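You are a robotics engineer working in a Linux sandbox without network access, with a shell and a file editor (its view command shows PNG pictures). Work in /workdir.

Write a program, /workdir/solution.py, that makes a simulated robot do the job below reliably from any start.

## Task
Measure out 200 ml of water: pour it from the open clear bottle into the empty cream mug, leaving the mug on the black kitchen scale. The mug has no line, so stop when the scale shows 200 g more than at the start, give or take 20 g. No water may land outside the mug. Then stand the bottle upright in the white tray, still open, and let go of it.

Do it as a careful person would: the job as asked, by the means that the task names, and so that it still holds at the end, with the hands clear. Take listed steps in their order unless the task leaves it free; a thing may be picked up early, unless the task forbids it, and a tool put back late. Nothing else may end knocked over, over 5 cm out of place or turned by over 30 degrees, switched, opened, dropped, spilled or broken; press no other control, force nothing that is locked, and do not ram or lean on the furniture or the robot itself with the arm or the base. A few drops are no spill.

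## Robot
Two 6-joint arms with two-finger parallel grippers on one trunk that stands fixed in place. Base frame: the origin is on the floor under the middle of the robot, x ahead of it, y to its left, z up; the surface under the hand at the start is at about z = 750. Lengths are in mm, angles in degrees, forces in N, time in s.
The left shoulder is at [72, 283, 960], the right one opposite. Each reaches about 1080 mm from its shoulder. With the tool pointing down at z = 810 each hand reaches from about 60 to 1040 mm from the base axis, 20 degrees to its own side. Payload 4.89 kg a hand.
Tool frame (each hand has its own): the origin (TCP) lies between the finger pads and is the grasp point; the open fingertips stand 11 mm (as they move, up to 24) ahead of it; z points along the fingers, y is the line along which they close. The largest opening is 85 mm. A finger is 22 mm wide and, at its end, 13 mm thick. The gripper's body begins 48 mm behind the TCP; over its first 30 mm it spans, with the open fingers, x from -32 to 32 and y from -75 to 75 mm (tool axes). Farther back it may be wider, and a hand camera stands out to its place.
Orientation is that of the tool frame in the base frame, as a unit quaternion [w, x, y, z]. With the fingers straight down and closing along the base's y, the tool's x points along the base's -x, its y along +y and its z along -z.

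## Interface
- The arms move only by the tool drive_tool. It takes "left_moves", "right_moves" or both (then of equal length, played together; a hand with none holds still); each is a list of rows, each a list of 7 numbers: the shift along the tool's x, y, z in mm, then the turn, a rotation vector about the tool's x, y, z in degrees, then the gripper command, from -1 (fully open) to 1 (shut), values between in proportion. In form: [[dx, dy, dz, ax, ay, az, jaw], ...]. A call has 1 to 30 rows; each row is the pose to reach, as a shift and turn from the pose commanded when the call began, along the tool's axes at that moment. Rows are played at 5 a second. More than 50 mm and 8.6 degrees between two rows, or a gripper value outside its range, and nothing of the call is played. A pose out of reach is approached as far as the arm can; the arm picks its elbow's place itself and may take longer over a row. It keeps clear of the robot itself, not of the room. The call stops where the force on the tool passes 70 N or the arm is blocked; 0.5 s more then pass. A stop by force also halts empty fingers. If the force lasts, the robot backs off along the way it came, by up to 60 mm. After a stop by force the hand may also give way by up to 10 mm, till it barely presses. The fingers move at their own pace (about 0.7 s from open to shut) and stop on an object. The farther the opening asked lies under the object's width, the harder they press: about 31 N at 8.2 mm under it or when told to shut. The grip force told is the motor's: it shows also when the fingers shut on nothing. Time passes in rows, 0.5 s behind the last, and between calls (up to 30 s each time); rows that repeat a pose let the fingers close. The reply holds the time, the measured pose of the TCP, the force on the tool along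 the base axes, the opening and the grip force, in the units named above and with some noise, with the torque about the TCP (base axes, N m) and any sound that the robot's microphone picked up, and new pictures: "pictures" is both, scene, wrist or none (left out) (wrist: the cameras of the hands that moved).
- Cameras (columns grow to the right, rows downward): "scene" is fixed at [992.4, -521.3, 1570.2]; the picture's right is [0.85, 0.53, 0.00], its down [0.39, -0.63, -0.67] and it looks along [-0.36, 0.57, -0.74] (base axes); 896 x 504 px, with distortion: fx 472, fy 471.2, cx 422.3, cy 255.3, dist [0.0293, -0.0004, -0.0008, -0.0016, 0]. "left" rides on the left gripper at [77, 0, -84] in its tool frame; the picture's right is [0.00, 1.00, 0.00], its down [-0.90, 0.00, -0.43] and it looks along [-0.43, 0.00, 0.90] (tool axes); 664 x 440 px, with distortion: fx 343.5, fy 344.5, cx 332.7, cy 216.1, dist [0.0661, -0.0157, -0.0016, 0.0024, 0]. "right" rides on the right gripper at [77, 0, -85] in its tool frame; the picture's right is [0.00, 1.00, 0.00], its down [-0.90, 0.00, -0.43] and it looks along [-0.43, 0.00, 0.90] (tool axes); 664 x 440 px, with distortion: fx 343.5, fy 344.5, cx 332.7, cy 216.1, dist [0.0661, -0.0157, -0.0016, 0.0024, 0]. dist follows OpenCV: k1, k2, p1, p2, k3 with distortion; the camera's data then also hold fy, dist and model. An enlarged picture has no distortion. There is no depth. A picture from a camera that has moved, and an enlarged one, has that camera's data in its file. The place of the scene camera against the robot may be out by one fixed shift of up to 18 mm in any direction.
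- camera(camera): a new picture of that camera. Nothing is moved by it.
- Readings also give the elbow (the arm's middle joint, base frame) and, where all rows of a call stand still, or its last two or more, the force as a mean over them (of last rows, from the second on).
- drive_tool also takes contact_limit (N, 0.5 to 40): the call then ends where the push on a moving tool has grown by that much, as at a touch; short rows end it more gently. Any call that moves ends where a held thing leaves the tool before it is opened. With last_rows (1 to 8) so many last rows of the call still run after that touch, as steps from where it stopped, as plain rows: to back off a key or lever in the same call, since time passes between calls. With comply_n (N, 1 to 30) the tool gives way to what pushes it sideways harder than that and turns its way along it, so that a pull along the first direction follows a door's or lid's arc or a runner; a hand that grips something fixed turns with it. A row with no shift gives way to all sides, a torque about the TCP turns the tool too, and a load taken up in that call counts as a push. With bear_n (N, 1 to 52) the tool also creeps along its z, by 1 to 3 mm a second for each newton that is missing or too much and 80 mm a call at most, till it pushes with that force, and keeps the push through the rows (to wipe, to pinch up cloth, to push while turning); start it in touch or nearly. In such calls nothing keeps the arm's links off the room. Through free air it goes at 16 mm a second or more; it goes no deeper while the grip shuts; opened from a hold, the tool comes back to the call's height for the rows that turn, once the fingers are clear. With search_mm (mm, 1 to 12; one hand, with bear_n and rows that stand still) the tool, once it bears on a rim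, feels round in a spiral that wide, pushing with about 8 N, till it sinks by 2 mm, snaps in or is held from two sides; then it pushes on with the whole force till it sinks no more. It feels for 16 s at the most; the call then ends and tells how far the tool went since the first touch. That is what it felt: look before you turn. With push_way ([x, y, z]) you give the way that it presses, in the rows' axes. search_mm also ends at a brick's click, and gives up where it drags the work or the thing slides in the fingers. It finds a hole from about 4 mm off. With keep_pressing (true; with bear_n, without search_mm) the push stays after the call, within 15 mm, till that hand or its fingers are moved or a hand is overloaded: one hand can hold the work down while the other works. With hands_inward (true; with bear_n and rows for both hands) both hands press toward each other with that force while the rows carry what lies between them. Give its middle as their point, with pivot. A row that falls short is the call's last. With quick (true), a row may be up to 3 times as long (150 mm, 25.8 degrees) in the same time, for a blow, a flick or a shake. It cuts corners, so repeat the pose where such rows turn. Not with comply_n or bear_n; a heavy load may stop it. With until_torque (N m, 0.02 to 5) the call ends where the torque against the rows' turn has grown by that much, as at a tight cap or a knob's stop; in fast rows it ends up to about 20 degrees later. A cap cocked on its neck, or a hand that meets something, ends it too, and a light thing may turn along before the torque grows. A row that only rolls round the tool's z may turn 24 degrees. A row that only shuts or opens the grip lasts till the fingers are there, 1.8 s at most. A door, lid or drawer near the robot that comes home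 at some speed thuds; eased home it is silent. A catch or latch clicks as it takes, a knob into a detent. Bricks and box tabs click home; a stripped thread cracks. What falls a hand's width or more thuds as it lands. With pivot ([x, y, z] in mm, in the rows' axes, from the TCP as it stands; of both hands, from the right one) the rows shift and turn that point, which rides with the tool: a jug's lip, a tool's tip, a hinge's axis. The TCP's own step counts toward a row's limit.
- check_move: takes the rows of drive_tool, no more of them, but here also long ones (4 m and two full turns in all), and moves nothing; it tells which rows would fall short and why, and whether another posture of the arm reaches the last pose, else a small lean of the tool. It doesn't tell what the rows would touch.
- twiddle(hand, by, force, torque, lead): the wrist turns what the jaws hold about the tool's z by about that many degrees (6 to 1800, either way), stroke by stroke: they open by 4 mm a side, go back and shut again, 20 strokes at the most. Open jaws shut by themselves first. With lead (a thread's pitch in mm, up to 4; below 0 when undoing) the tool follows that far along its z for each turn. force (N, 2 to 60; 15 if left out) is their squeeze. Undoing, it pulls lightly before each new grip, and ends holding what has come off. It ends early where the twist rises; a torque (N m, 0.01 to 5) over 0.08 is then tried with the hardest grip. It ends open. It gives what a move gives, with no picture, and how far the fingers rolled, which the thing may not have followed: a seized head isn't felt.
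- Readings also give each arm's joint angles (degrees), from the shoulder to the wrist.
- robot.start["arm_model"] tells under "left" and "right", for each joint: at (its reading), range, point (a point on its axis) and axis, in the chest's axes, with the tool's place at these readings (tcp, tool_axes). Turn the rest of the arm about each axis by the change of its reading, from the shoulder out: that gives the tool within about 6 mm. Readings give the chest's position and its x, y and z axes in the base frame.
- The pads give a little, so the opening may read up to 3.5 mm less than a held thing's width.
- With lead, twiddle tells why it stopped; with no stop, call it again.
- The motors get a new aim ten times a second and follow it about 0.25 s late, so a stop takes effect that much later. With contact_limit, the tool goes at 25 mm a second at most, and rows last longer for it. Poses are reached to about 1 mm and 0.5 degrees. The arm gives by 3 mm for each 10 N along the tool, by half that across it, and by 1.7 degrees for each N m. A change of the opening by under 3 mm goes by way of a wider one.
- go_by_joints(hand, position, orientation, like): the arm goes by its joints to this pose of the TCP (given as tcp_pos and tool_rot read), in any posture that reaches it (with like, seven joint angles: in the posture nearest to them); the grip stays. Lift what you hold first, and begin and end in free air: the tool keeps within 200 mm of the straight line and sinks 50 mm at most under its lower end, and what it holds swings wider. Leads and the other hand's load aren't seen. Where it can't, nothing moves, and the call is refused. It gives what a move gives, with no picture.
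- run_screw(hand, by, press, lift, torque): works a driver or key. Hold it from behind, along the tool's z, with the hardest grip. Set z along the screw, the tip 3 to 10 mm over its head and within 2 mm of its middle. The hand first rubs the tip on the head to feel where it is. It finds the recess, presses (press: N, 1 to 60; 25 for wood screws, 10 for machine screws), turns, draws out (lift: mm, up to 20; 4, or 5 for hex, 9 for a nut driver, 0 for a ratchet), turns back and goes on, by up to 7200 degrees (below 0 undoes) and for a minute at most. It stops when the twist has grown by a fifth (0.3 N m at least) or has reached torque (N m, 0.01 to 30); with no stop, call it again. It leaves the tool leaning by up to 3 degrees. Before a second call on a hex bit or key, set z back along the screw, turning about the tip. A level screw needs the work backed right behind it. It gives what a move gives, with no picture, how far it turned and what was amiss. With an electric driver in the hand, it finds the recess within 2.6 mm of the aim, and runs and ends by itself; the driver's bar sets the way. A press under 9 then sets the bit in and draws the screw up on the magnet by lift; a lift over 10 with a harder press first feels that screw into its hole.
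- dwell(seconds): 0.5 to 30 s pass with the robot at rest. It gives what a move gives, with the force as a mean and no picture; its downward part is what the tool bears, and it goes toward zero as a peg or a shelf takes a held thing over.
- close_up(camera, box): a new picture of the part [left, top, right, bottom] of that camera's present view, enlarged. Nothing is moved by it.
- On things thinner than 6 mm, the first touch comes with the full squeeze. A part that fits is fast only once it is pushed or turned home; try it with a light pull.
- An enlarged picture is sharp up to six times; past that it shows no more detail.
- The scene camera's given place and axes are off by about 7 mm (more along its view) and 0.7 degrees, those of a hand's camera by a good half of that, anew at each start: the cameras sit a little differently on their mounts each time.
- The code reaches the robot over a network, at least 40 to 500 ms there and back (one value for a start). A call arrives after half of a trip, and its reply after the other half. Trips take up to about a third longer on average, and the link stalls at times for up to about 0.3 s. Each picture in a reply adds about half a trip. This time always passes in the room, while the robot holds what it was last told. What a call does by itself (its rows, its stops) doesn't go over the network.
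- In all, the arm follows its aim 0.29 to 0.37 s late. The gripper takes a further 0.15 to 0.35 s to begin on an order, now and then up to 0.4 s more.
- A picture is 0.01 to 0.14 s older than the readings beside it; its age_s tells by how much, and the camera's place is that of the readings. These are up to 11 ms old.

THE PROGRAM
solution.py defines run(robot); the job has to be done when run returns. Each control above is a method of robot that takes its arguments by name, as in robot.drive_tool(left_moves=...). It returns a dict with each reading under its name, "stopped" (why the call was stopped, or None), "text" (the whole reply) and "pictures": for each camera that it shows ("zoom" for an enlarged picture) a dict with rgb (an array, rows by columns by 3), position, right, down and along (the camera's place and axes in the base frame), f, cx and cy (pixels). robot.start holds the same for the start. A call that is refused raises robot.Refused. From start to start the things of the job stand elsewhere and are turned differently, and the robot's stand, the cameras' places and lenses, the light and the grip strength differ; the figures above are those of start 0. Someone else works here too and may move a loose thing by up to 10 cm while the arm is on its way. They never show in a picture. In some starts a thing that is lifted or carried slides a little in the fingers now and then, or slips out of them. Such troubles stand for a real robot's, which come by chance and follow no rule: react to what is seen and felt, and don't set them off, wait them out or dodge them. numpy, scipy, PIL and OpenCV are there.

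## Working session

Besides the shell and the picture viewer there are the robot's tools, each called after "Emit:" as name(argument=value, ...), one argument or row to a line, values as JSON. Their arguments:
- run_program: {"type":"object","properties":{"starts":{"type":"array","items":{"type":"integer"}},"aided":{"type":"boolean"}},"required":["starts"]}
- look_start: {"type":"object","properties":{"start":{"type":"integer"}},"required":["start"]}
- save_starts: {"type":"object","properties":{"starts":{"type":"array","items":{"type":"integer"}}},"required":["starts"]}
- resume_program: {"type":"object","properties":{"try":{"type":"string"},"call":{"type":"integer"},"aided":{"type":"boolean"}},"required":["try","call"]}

Start 0 reads:
clock: 0.0
left_tcp_pos: [605.3, 334.3, 1154.1]
left_tool_rot: [0.0, 0.0, 1.0, 0.0]
left_force: [0.6, 0.3, 0.7]
left_ft_torque: [0.01, 0.0, -0.04]
left_width: 85.1
left_gripper_force: 0.1
left_joint angles: [-5.1, 5.9, 0.0, 82.2, 88.1, 90.0, -5.1]
left_elbow: [104.0, 417.2, 1383.0]
right_tcp_pos: [602.9, -248.2, 1105.7]
right_tool_rot: [0.0, 0.0, 1.0, 0.0]
right_force: [-0.8, 0.6, 0.9]
right_ft_torque: [0.01, -0.02, 0.04]
right_width: 85.2
right_gripper_force: 0.1
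right_joint angles: [4.0, 8.5, 0.0, 86.3, 94.8, 90.0, 4.0]
right_elbow: [124.4, -406.4, 1378.4]
chest position: [-0.0, -0.0, 960.1]
chest axes: [[1.0, -0.0002, 0.0], [0.0002, 1.0, 0.0], [0.0, 0.0, 1.0]]
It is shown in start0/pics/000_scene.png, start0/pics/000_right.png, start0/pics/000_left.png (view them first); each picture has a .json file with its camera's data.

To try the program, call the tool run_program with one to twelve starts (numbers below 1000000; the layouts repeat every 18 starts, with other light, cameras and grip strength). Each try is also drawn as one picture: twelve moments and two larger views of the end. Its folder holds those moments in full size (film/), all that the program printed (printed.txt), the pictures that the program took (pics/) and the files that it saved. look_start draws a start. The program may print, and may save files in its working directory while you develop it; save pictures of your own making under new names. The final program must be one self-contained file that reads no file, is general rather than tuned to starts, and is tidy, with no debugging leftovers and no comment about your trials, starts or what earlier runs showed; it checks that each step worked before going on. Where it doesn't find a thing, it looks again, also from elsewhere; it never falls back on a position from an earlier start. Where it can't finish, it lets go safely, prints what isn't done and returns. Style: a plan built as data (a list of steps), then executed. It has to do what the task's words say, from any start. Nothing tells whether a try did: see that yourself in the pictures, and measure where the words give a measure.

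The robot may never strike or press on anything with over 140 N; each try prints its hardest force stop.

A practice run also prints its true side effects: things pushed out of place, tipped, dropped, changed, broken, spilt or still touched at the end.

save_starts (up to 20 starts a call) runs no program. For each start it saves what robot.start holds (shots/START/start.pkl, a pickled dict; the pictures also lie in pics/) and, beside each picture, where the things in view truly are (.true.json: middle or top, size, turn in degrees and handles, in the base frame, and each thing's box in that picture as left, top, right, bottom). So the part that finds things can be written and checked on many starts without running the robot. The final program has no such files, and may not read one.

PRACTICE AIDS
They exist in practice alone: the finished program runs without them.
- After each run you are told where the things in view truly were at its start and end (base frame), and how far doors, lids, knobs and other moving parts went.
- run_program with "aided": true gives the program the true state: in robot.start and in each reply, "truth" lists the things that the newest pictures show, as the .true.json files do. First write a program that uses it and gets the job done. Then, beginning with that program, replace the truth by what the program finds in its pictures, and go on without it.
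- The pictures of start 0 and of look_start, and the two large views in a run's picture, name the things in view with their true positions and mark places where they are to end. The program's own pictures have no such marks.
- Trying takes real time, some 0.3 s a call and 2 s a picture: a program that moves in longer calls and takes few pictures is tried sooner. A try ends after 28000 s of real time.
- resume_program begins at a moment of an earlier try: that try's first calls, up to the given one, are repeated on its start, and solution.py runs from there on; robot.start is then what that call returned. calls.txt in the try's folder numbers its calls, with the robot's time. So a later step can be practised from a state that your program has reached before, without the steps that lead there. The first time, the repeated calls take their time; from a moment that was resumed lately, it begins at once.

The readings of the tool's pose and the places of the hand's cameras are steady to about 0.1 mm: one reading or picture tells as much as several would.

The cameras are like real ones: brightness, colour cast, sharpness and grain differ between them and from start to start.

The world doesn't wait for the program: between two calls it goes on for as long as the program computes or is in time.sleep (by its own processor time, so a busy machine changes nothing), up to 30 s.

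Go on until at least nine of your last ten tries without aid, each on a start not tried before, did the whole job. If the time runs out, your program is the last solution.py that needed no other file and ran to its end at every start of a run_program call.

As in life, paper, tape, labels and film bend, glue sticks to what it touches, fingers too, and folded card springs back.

```bash
cd /workdir; ls -laR . | head -50; cat start0/pics/*.json; nproc; free -g; python3 -c "import cv2, scipy, numpy; print(cv2.__version__, scipy.__version__, numpy.__version__)"
```

```text
.:
total 16
drwxr-xr-x  4 agent agent 4096 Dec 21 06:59 .
drwxr-xr-x 22 root  root  4096 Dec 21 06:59 ..
drwxr-xr-x  2 agent agent 4096 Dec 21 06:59 pics
drwxr-xr-x  3 agent agent 4096 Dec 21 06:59 start0

./pics:
total 8
drwxr-xr-x 2 agent agent 4096 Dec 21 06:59 .
drwxr-xr-x 4 agent agent 4096 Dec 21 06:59 ..

./start0:
total 12
drwxr-xr-x 3 agent agent 4096 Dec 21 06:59 .
drwxr-xr-x 4 agent agent 4096 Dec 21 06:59 ..
drwxr-xr-x 2 agent agent 4096 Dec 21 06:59 pics

./start0/pics:
total 1284
drwxr-xr-x 2 agent agent   4096 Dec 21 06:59 .
drwxr-xr-x 3 agent agent   4096 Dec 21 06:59 ..
-rw-r--r-- 1 agent agent    270 Jan  1  1970 000_left.json
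-rw-r--r-- 1 agent agent 355746 Jan  1  1970 000_left.png
-rw-r--r-- 1 agent agent    275 Jan  1  1970 000_right.json
-rw-r--r-- 1 agent agent 325888 Jan  1  1970 000_right.png
-rw-r--r-- 1 agent agent    275 Jan  1  1970 000_scene.json
-rw-r--r-- 1 agent agent 608438 Jan  1  1970 000_scene.png
{"position": [527.9, 334.4, 1238.5], "right": [0.0003, 1.0, -0.0005], "down": [0.9023, 0.0, 0.4311], "along": [0.4311, -0.0006, -0.9023], "f": 343.5, "cx": 332.7, "cy": 216.1, "fy": 344.5, "dist": [0.0661, -0.0157, -0.0016, 0.0024, 0], "model": "radial", "age_s": 0.048}{"position": [525.9, -248.0, 1189.5], "right": [0.0006, 1.0, -0.0004], "down": [0.9024, -0.0003, 0.4309], "along": [0.4309, -0.0006, -0.9024], "f": 343.5, "cx": 332.7, "cy": 216.1, "fy": 344.5, "dist": [0.0661, -0.0157, -0.0016, 0.0024, 0], "model": "radial", "age_s": 0.047}{"position": [992.4, -521.3, 1570.2], "right": [0.8475, 0.5307, 0.0], "down": [0.3935, -0.6284, -0.671], "along": [-0.3561, 0.5687, -0.7414], "f": 472.0, "cx": 422.3, "cy": 255.3, "fy": 471.2, "dist": [0.0293, -0.0004, -0.0008, -0.0016, 0], "model": "radial", "age_s": 0.055}2
               total        used        free      shared  buff/cache   available
Mem:               3           0           3           0           0           3
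Swap:              0           0           0
4.12.0 1.16.1 2.3.5
```

View /workdir/start0/pics/000_scene.png

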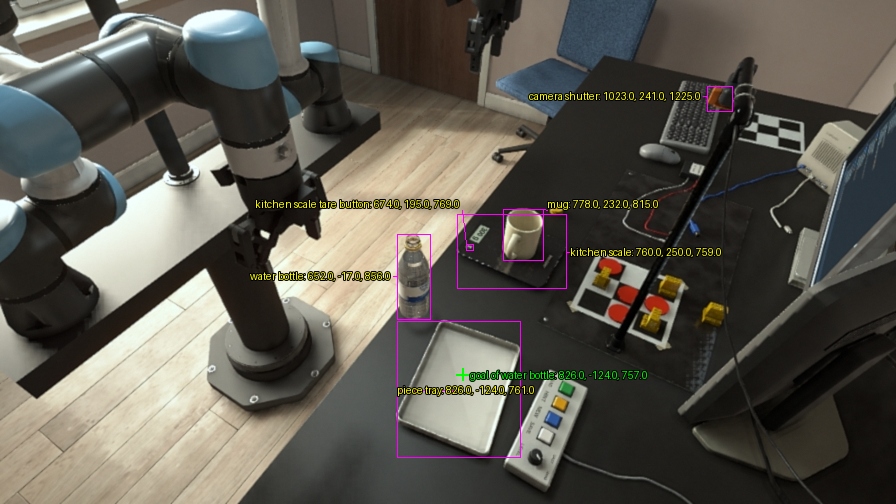

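View /workdir/start0/pics/000_right.png

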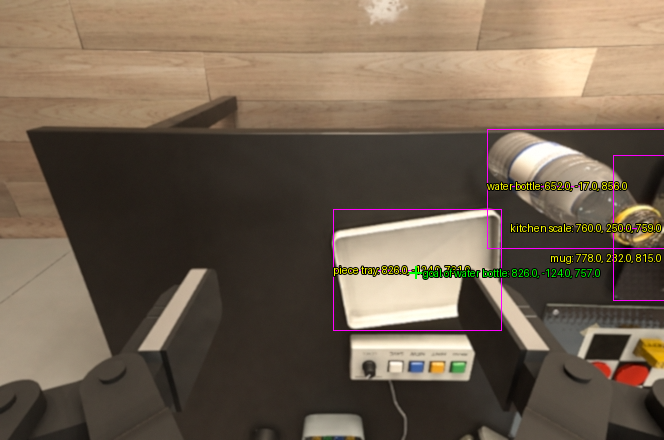

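View /workdir/start0/pics/000_left.png

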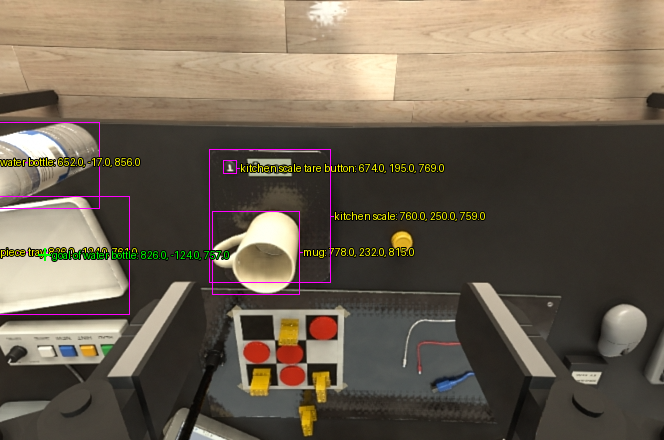

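Emit:
save_starts(
  starts=[0,1,2,3,4,5,6,7,8,9,10,11,12,13,14,15,16,17],
)

```text
shots/0: start.pkl, pics/000_scene.true.json, pics/000_right.true.json, pics/000_left.true.json
shots/1: start.pkl, pics/000_scene.true.json, pics/000_right.true.json, pics/000_left.true.json
shots/2: start.pkl, pics/000_scene.true.json, pics/000_right.true.json, pics/000_left.true.json
shots/3: start.pkl, pics/000_scene.true.json, pics/000_right.true.json, pics/000_left.true.json
shots/4: start.pkl, pics/000_scene.true.json, pics/000_right.true.json, pics/000_left.true.json
shots/5: start.pkl, pics/000_scene.true.json, pics/000_right.true.json, pics/000_left.true.json
shots/6: start.pkl, pics/000_scene.true.json, pics/000_right.true.json, pics/000_left.true.json
shots/7: start.pkl, pics/000_scene.true.json, pics/000_right.true.json, pics/000_left.true.json
shots/8: start.pkl, pics/000_scene.true.json, pics/000_right.true.json, pics/000_left.true.json
shots/9: start.pkl, pics/000_scene.true.json, pics/000_right.true.json, pics/000_left.true.json
shots/10: start.pkl, pics/000_scene.true.json, pics/000_right.true.json, pics/000_left.true.json
shots/11: start.pkl, pics/000_scene.true.json, pics/000_right.true.json, pics/000_left.true.json
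shots/12: start.pkl, pics/000_scene.true.json, pics/000_right.true.json, pics/000_left.true.json
shots/13: start.pkl, pics/000_scene.true.json, pics/000_right.true.json, pics/000_left.true.json
shots/14: start.pkl, pics/000_scene.true.json, pics/000_right.true.json, pics/000_left.true.json
shots/15: start.pkl, pics/000_scene.true.json, pics/000_right.true.json, pics/000_left.true.json
shots/16: start.pkl, pics/000_scene.true.json, pics/000_right.true.json, pics/000_left.true.json
shots/17: start.pkl, pics/000_scene.true.json, pics/000_right.true.json, pics/000_left.true.json
```

```bash
cd /workdir; ls -R shots/0; cat shots/0/pics/000_scene.true.json; echo; cat shots/0/pics/000_left.true.json; echo; python3 -c "
import pickle
d=pickle.load(open('shots/0/start.pkl','rb'))
for k,v in d.items():
    if k=='pictures':
        for c,p in v.items():
            print(c,{kk:(vv if kk!='rgb' else vv.shape) for kk,vv in p.items()})
    else: print(k,':',v)
"
```

```text
shots/0:
pics
start.pkl

shots/0/pics:
000_left.json
000_left.png
000_left.true.json
000_right.json
000_right.png
000_right.true.json
000_scene.json
000_scene.png
000_scene.true.json
{"time_s": 0.0, "things": [{"name": "water bottle", "centre": [652.0, -17.0, 856.0], "size": [64.0, 64.0, 213.0], "yaw": 79.0, "tilt": 0, "foot_top_z": [750.0, 963.0], "box": [397, 234, 430, 319]}, {"name": "mug", "centre": [778.0, 232.0, 815.0], "size": [116.0, 78.0, 95.0], "yaw": -90.0, "tilt": 0, "foot_top_z": [768.0, 863.0], "handles": [[778.0, 178.0, 823.0]], "box": [503, 209, 543, 260]}, {"name": "piece tray", "centre": [826.0, -124.0, 761.0], "size": [170.0, 230.0, 22.0], "yaw": -171.0, "tilt": 0, "foot_top_z": [750.0, 772.0], "box": [397, 321, 520, 457]}, {"name": "kitchen scale tare button", "centre": [674.0, 195.0, 769.0],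 "handles": [[674.0, 195.0, 771.0]], "moves": "slides", "axis": [0.0, 0.0, -1.0], "now": -0.0, "shut_open": [0.0, 2.0], "box": [466, 244, 473, 250]}, {"name": "kitchen scale", "centre": [760.0, 250.0, 759.0], "size": [170.0, 220.0, 18.0], "yaw": -90.0, "tilt": 0, "foot_top_z": [750.0, 768.0], "box": [457, 214, 566, 288]}, {"name": "camera shutter", "centre": [1023.0, 241.0, 1225.0], "handles": [[1010.0, 241.0, 1229.0]], "moves": "slides", "axis": [0.0, -1.0, 0.0], "now": 22.0, "shut_open": [0.0, 22.0], "box": [707, 86, 732, 111]}]}
{"time_s": 0.0, "things": [{"name": "water bottle", "centre": [652.0, -17.0, 856.0], "size": [64.0, 64.0, 213.0], "yaw": 79.0, "tilt": 0, "foot_top_z": [750.0, 963.0], "box": [-14, 122, 99, 208]}, {"name": "mug", "centre": [778.0, 232.0, 815.0], "size": [116.0, 78.0, 95.0], "yaw": -90.0, "tilt": 0, "foot_top_z": [768.0, 863.0], "handles": [[778.0, 178.0, 823.0]], "box": [212, 211, 299, 294]}, {"name": "piece tray", "centre": [826.0, -124.0, 761.0], "size": [170.0, 230.0, 22.0], "yaw": -171.0, "tilt": 0, "foot_top_z": [750.0, 772.0], "box": [-14, 196, 129, 314]}, {"name": "kitchen scale tare button", "centre": [674.0, 195.0, 769.0], "handles": [[674.0, 195.0, 771.0]], "moves": "slides", "axis": [0.0, 0.0, -1.0], "now": -0.0, "shut_open": [0.0, 2.0], "box": [223, 160, 236, 173]}, {"name": "kitchen scale", "centre": [760.0, 250.0, 759.0], "size": [170.0, 220.0, 18.0], "yaw": -90.0, "tilt": 0, "foot_top_z": [750.0, 768.0], "box": [209, 149, 330, 282]}, {"name": "camera shutter", "centre": [1023.0, 241.0, 1225.0], "handles": [[1010.0, 241.0, 1229.0]], "moves": "slides", "axis": [0.0, -1.0, 0.0], "now": 22.0, "shut_open": [0.0, 22.0]}]}
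stopped : None
text : clock: 0.0
left_tcp_pos: [605.3, 334.3, 1154.1]
left_tool_rot: [0.0, 0.0, 1.0, 0.0]
left_force: [0.6, 0.3, 0.7]
left_ft_torque: [0.01, 0.0, -0.04]
left_width: 85.1
left_gripper_force: 0.1
left_joint angles: [-5.1, 5.9, 0.0, 82.2, 88.1, 90.0, -5.1]
left_elbow: [104.0, 417.2, 1383.0]
right_tcp_pos: [602.9, -248.2, 1105.7]
right_tool_rot: [0.0, 0.0, 1.0, 0.0]
right_force: [-0.8, 0.6, 0.9]
right_ft_torque: [0.01, -0.02, 0.04]
right_width: 85.2
right_gripper_force: 0.1
right_joint angles: [4.0, 8.5, 0.0, 86.3, 94.8, 90.0, 4.0]
right_elbow: [124.4, -406.4, 1378.4]
chest position: [-0.0, -0.0, 960.1]
chest axes: [[1.0, -0.0002, 0.0], [0.0002, 1.0, 0.0], [0.0, 0.0, 1.0]]
clock : 0.0
left_tcp_pos : [605.3, 334.3, 1154.1]
left_tool_rot : [0.0, 0.0, 1.0, 0.0]
left_force : [0.6, 0.3, 0.7]
left_ft_torque : [0.01, 0.0, -0.04]
left_width : 85.1
left_gripper_force : 0.1
left_joint angles : [-5.1, 5.9, 0.0, 82.2, 88.1, 90.0, -5.1]
left_elbow : [104.0, 417.2, 1383.0]
right_tcp_pos : [602.9, -248.2, 1105.7]
right_tool_rot : [0.0, 0.0, 1.0, 0.0]
right_force : [-0.8, 0.6, 0.9]
right_ft_torque : [0.01, -0.02, 0.04]
right_width : 85.2
right_gripper_force : 0.1
right_joint angles : [4.0, 8.5, 0.0, 86.3, 94.8, 90.0, 4.0]
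right_elbow : [124.4, -406.4, 1378.4]
chest position : [-0.0, -0.0, 960.1]
chest axes : [[1.0, -0.0002, 0.0], [0.0002, 1.0, 0.0], [0.0, 0.0, 1.0]]
scene {'position': array([ 992.4, -521.3, 1570.2]), 'right': array([0.8475, 0.5307, 0.    ]), 'down': array([ 0.3935, -0.6284, -0.671 ]), 'along': array([-0.3561,  0.5687, -0.7414]), 'f': 472.0, 'cx': 422.3, 'cy': 255.3, 'fy': 471.2, 'dist': array([ 0.0293, -0.0004, -0.0008, -0.0016,  0.    ]), 'model': 'radial', 'age_s': 0.055, 'rgb': (504, 896, 3)}
right {'position': array([ 525.9, -248. , 1189.5]), 'right': array([ 6.e-04,  1.e+00, -4.e-04]), 'down': array([ 9.024e-01, -3.000e-04,  4.309e-01]), 'along': array([ 4.309e-01, -6.000e-04, -9.024e-01]), 'f': 343.5, 'cx': 332.7, 'cy': 216.1, 'fy': 344.5, 'dist': array([ 0.0661, -0.0157, -0.0016,  0.0024,  0.    ]), 'model': 'radial', 'age_s': 0.047, 'rgb': (440, 664, 3)}
left {'position': array([ 527.9,  334.4, 1238.5]), 'right': array([ 3.e-04,  1.e+00, -5.e-04]), 'down': array([0.9023, 0.    , 0.4311]), 'along': array([ 4.311e-01, -6.000e-04, -9.023e-01]), 'f': 343.5, 'cx': 332.7, 'cy': 216.1, 'fy': 344.5, 'dist': array([ 0.0661, -0.0157, -0.0016,  0.0024,  0.    ]), 'model': 'radial', 'age_s': 0.048, 'rgb': (440, 664, 3)}
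arm_model : {'left': {'at': [-5.14, 5.9, 0.0, 82.16, 88.07, 89.98, -5.14], 'range': [[-170.0, 170.0], [-95.0, 112.0], [0.0, 0.0], [2.0, 164.0], [-66.0, 273.0], [-170.0, 170.0], [-175.0, 175.0]], 'point': [[60.0, 420.0, 0.0], [72.4, 282.6, 0.0], [72.4, 282.6, 0.0], [104.1, 416.9, 422.7], [494.3, 452.0, 436.0], [505.7, 325.5, 436.0], [605.3, 334.5, 336.0]], 'axis': [[0.0, 0.0, -1.0], [-0.0896, 0.996, 0.0], [0.0, 0.0, 0.0], [-0.0896, 0.996, 0.0], [0.0896, -0.996, 0.0], [0.996, 0.0896, 0.0001], [-0.0001, 0.0003, 1.0]], 'slides': [False, False, False, False, False, False, False], 'tcp': [605.4, 334.4, 194.0], 'tool_axes': [[-1.0, 0.0, -0.0001], [0.0, 1.0, -0.0003], [0.0001, -0.0003, -1.0]]}, 'right': {'at': [3.96, 8.48, 0.0, 86.29, 94.77, 90.0, 3.98], 'range': [[-170.0, 170.0], [-95.0, 112.0], [0.0, 0.0], [2.0, 164.0], [-66.0, 273.0], [-170.0, 170.0], [-175.0, 175.0]], 'point': [[60.0, -420.0, 0.0], [50.5, -282.3, 0.0], [50.5, -282.3, 0.0], [122.0, -408.7, 420.4], [511.7, -381.7, 387.7], [503.0, -255.0, 387.7], [602.7, -248.1, 287.7]], 'axis': [[0.0, 0.0, 1.0], [-0.0691, 0.9976, 0.0], [0.0, 0.0, 0.0], [-0.0691, 0.9976, 0.0], [0.0691, -0.9976, 0.0], [-0.9976, -0.0691, 0.0], [0.0, 0.0, -1.0]], 'slides': [False, False, False, False, False, False, False], 'tcp': [602.7, -248.1, 145.7], 'tool_axes': [[-1.0, 0.0002, 0.0], [0.0002, 1.0, 0.0], [0.0, 0.0, -1.0]]}}
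```

```bash
cd /workdir; cat > dev_layouts.py <<'E'
import json,pickle,glob,numpy as np,cv2
for s in range(18):
    T={}
    for c in ['scene','left','right']:
        for t in json.load(open(f'shots/{s}/pics/000_{c}.true.json'))['things']:
            T[t['name']]=t
    d=pickle.load(open(f'shots/{s}/start.pkl','rb'))
    print(s,'L',d['left_tcp_pos'],'R',d['right_tcp_pos'],'cam',d['pictures']['scene']['position'],d['pictures']['scene']['f'],d['pictures']['left']['f'], d['chest position'])
    for n,t in T.items():
        print('    ',n,t['centre'],t.get('size'),t.get('yaw'),t.get('foot_top_z'),t.get('handles'))
for k in range(3):
    ims=[cv2.imread(f'shots/{s}/pics/000_scene.png') for s in range(6*k,6*k+6)]
    m=np.vstack([np.hstack(ims[2*i:2*i+2]) for i in range(3)])
    cv2.imwrite(f'pics/m_scene{k}.png',m)
E
python3 dev_layouts.py
```

```text
0 L [605.3, 334.3, 1154.1] R [602.9, -248.2, 1105.7] cam [ 992.4 -521.3 1570.2] 472.0 343.5 [-0.0, -0.0, 960.1]
     water bottle [652.0, -17.0, 856.0] [64.0, 64.0, 213.0] 79.0 [750.0, 963.0] None
     mug [778.0, 232.0, 815.0] [116.0, 78.0, 95.0] -90.0 [768.0, 863.0] [[778.0, 178.0, 823.0]]
     piece tray [826.0, -124.0, 761.0] [170.0, 230.0, 22.0] -171.0 [750.0, 772.0] None
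     kitchen scale tare button [674.0, 195.0, 769.0] None None None [[674.0, 195.0, 771.0]]
     kitchen scale [760.0, 250.0, 759.0] [170.0, 220.0, 18.0] -90.0 [750.0, 768.0] None
     camera shutter [1023.0, 241.0, 1225.0] None None None [[1010.0, 241.0, 1229.0]]
1 L [557.0, 247.8, 1129.3] R [522.2, -204.0, 1180.6] cam [ 886.1  553.3 1618.4] 545.1 343.5 [0.1, 0.1, 960.1]
     water bottle [896.0, -30.0, 856.0] [64.0, 64.0, 213.0] 80.0 [750.0, 963.0] None
     mug [828.0, 232.0, 815.0] [116.0, 78.0, 95.0] -90.0 [768.0, 863.0] [[828.0, 178.0, 823.0]]
     piece tray [844.0, -279.0, 761.0] [170.0, 230.0, 22.0] -97.0 [750.0, 772.0] None
     kitchen scale tare button [724.0, 195.0, 769.0] None None None [[724.0, 195.0, 771.0]]
     kitchen scale [810.0, 250.0, 759.0] [170.0, 220.0, 18.0] -90.0 [750.0, 768.0] None
2 L [505.5, 242.4, 1147.8] R [512.3, -227.6, 1183.0] cam [1461.6 -212.3 1443.9] 520.7 343.5 [0.1, -0.1, 960.0]
     water bottle [760.0, 94.0, 856.0] [64.0, 64.0, 213.0] 49.0 [750.0, 963.0] None
     mug [878.0, 232.0, 815.0] [116.0, 78.0, 95.0] -90.0 [768.0, 863.0] [[878.0, 178.0, 823.0]]
     piece tray [929.0, -143.0, 761.0] [170.0, 230.0, 22.0] 6.0 [750.0, 772.0] None
3 L [526.1, 193.3, 1164.4] R [579.4, -220.1, 1136.5] cam [1274.5 -627.7 1909.5] 632.6 343.5 [-0.2, 0.1, 960.1]
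     water bottle [828.0, 46.0, 856.0] [64.0, 64.0, 213.0] 148.0 [750.0, 963.0] None
     mug [878.0, 182.0, 815.0] [116.0, 78.0, 95.0] -90.0 [768.0, 863.0] [[878.0, 128.0, 823.0]]
     piece tray [825.0, -223.0, 761.0] [170.0, 230.0, 22.0] -54.0 [750.0, 772.0] None
4 L [537.5, 158.7, 1134.8] R [493.0, -266.8, 1184.8] cam [ 671.7  617.1 1967.1] 703.0 343.5 [0.0, -0.0, 960.0]
     water bottle [813.0, -15.0, 856.0] [64.0, 64.0, 213.0] -148.0 [750.0, 963.0] None
     mug [878.0, 132.0, 815.0] [116.0, 78.0, 95.0] -90.0 [768.0, 863.0] [[878.0, 78.0, 823.0]]
     piece tray [867.0, -351.0, 761.0] [170.0, 230.0, 22.0] -19.0 [750.0, 772.0] None
     kitchen scale tare button [774.0, 95.0, 769.0] None None None [[774.0, 95.0, 771.0]]
5 L [536.2, 164.1, 1144.3] R [553.0, -303.5, 1190.7] cam [ 843.3  431.4 1637.5] 508.8 343.5 [0.0, -0.0, 960.2]
     water bottle [765.0, -64.0, 856.0] [64.0, 64.0, 213.0] 165.0 [750.0, 963.0] None
     mug [778.0, 182.0, 815.0] [116.0, 78.0, 95.0] -90.0 [768.0, 863.0] [[778.0, 128.0, 823.0]]
     piece tray [760.0, -264.0, 761.0] [170.0, 230.0, 22.0] 180.0 [750.0, 772.0] None
     kitchen scale tare button [674.0, 145.0, 769.0] None None None [[674.0, 145.0, 771.0]]
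     kitchen scale [760.0, 200.0, 759.0] [170.0, 220.0, 18.0] -90.0 [750.0, 768.0] None
6 L [544.0, 135.0, 1156.3] R [585.8, -269.8, 1117.0] cam [ 427.3  757.9 1791.5] 703.0 343.5 [0.2, 0.0, 960.0]
     water bottle [722.0, -47.0, 856.0] [64.0, 64.0, 213.0] -113.0 [750.0, 963.0] None
     mug [828.0, 132.0, 815.0] [116.0, 78.0, 95.0] -90.0 [768.0, 863.0] [[828.0, 78.0, 823.0]]
     piece tray [832.0, -335.0, 761.0] [170.0, 230.0, 22.0] 45.0 [750.0, 772.0] None
     kitchen scale tare button [724.0, 95.0, 769.0] None None None [[724.0, 95.0, 771.0]]
7 L [522.6, 202.6, 1125.5] R [542.7, -323.6, 1157.2] cam [ 911.6  469.4 1588. ] 560.0 343.5 [0.1, 0.1, 960.0]
     water bottle [716.0, -37.0, 856.0] [64.0, 64.0, 213.0] 81.0 [750.0, 963.0] None
     mug [828.0, 132.0, 815.0] [116.0, 78.0, 95.0] -90.0 [768.0, 863.0] [[828.0, 78.0, 823.0]]
     piece tray [797.0, -329.0, 761.0] [170.0, 230.0, 22.0] -14.0 [750.0, 772.0] None
     kitchen scale tare button [724.0, 95.0, 769.0] None None None [[724.0, 95.0, 771.0]]
8 L [531.8, 177.1, 1152.9] R [644.3, -306.5, 1120.4] cam [ 842.6  612.6 1412.5] 650.0 343.5 [0.0, -0.1, 960.1]
     water bottle [762.0, -83.0, 856.0] [64.0, 64.0, 213.0] 123.0 [750.0, 963.0] None
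     mug [828.0, 132.0, 815.0] [116.0, 78.0, 95.0] -90.0 [768.0, 863.0] [[828.0, 78.0, 823.0]]
     piece tray [820.0, -374.0, 761.0] [170.0, 230.0, 22.0] -91.0 [750.0, 772.0] None
     kitchen scale tare button [724.0, 95.0, 769.0] None None None [[724.0, 95.0, 771.0]]
9 L [558.8, 258.3, 1148.5] R [567.1, -219.3, 1097.3] cam [1213.7 -747.6 1833.6] 648.5 343.5 [-0.1, 0.2, 960.0]
     water bottle [768.0, 34.0, 856.0] [64.0, 64.0, 213.0] -15.0 [750.0, 963.0] None
     mug [828.0, 232.0, 815.0] [116.0, 78.0, 95.0] -90.0 [768.0, 863.0] [[828.0, 178.0, 823.0]]
     piece tray [819.0, -224.0, 761.0] [170.0, 230.0, 22.0] 168.0 [750.0, 772.0] None
     kitchen scale tare button [724.0, 195.0, 769.0] None None None [[724.0, 195.0, 771.0]]
10 L [536.8, 161.9, 1111.8] R [477.6, -293.4, 1178.8] cam [ 873.   519.1 1501.5] 557.5 343.5 [0.0, -0.0, 960.2]
     water bottle [848.0, -62.0, 856.0] [64.0, 64.0, 213.0] -142.0 [750.0, 963.0] None
     mug [778.0, 132.0, 815.0] [116.0, 78.0, 95.0] -90.0 [768.0, 863.0] [[778.0, 78.0, 823.0]]
     piece tray [771.0, -247.0, 761.0] [170.0, 230.0, 22.0] -178.0 [750.0, 772.0] None
     kitchen scale tare button [674.0, 95.0, 769.0] None None None [[674.0, 95.0, 771.0]]
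     kitchen scale [760.0, 150.0, 759.0] [170.0, 220.0, 18.0] -90.0 [750.0, 768.0] None
11 L [463.2, 101.2, 1198.4] R [503.3, -332.3, 1165.7] cam [ 489.3 -655.8 1696.6] 553.5 343.5 [0.0, -0.0, 960.1]
     water bottle [847.0, -111.0, 856.0] [64.0, 64.0, 213.0] -78.0 [750.0, 963.0] None
     mug [828.0, 132.0, 815.0] [116.0, 78.0, 95.0] -90.0 [768.0, 863.0] [[828.0, 78.0, 823.0]]
     piece tray [774.0, -360.0, 761.0] [170.0, 230.0, 22.0] 135.0 [750.0, 772.0] None
12 L [559.5, 265.2, 1129.1] R [520.1, -209.3, 1144.9] cam [ 957.7 -655.7 1607.4] 442.7 343.5 [0.0, -0.0, 959.8]
     water bottle [792.0, -51.0, 856.0] [64.0, 64.0, 213.0] 157.0 [750.0, 963.0] None
     mug [828.0, 182.0, 815.0] [116.0, 78.0, 95.0] -90.0 [768.0, 863.0] [[828.0, 128.0, 823.0]]
     piece tray [821.0, -279.0, 761.0] [170.0, 230.0, 22.0] 20.0 [750.0, 772.0] None
     kitchen scale tare button [724.0, 145.0, 769.0] None None None [[724.0, 145.0, 771.0]]
     kitchen scale [810.0, 200.0, 759.0] [170.0, 220.0, 18.0] -90.0 [750.0, 768.0] None
13 L [571.1, 209.7, 1120.3] R [523.6, -200.0, 1126.7] cam [ 485.5  766.5 1829.4] 703.0 343.5 [0.1, -0.1, 960.1]
     water bottle [764.0, -11.0, 856.0] [64.0, 64.0, 213.0] -122.0 [750.0, 963.0] None
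     mug [828.0, 182.0, 815.0] [116.0, 78.0, 95.0] -90.0 [768.0, 863.0] [[828.0, 128.0, 823.0]]
     piece tray [815.0, -315.0, 761.0] [170.0, 230.0, 22.0] 120.0 [750.0, 772.0] None
     kitchen scale tare button [724.0, 145.0, 769.0] None None None [[724.0, 145.0, 771.0]]
     kitchen scale [810.0, 200.0, 759.0] [170.0, 220.0, 18.0] -90.0 [750.0, 768.0] None
14 L [518.1, 213.9, 1136.1] R [456.0, -130.7, 1189.5] cam [1061.5  716.2 1924.8] 703.0 343.5 [-0.2, 0.0, 960.0]
     water bottle [898.0, 30.0, 856.0] [64.0, 64.0, 213.0] -163.0 [750.0, 963.0] None
     mug [828.0, 232.0, 815.0] [116.0, 78.0, 95.0] -90.0 [768.0, 863.0] [[828.0, 178.0, 823.0]]
     piece tray [895.0, -203.0, 761.0] [170.0, 230.0, 22.0] 8.0 [750.0, 772.0] None
     kitchen scale tare button [724.0, 195.0, 769.0] None None None [[724.0, 195.0, 771.0]]
15 L [493.9, 264.8, 1116.8] R [532.3, -176.2, 1144.2] cam [ 732.   930.6 1717.5] 703.0 343.5 [-0.1, 0.0, 960.2]
     water bottle [763.0, 31.0, 856.0] [64.0, 64.0, 213.0] -131.0 [750.0, 963.0] None
     mug [828.0, 182.0, 815.0] [116.0, 78.0, 95.0] -90.0 [768.0, 863.0] [[828.0, 128.0, 823.0]]
     piece tray [841.0, -191.0, 761.0] [170.0, 230.0, 22.0] -17.0 [750.0, 772.0] None
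     kitchen scale tare button [724.0, 145.0, 769.0] None None None [[724.0, 145.0, 771.0]]
16 L [631.9, 279.3, 1118.6] R [589.3, -181.1, 1132.0] cam [1053.1  457.7 1602.8] 634.4 343.5 [0.1, 0.1, 960.0]
     water bottle [837.0, 11.0, 856.0] [64.0, 64.0, 213.0] 7.0 [750.0, 963.0] None
     mug [878.0, 182.0, 815.0] [116.0, 78.0, 95.0] -90.0 [768.0, 863.0] [[878.0, 128.0, 823.0]]
     piece tray [834.0, -143.0, 761.0] [170.0, 230.0, 22.0] -91.0 [750.0, 772.0] None
     kitchen scale tare button [774.0, 145.0, 769.0] None None None [[774.0, 145.0, 771.0]]
     kitchen scale [860.0, 200.0, 759.0] [170.0, 220.0, 18.0] -90.0 [750.0, 768.0] None
17 L [521.9, 204.5, 1140.6] R [496.8, -259.1, 1126.9] cam [ 987.6 -833.1 1468.2] 457.4 343.5 [-0.0, 0.0, 959.9]
     water bottle [888.0, 8.0, 856.0] [64.0, 64.0, 213.0] -30.0 [750.0, 963.0] None
     mug [828.0, 132.0, 815.0] [116.0, 78.0, 95.0] -90.0 [768.0, 863.0] [[828.0, 78.0, 823.0]]
     piece tray [809.0, -335.0, 761.0] [170.0, 230.0, 22.0] -44.0 [750.0, 772.0] None
     kitchen scale tare button [724.0, 95.0, 769.0] None None None [[724.0, 95.0, 771.0]]
```

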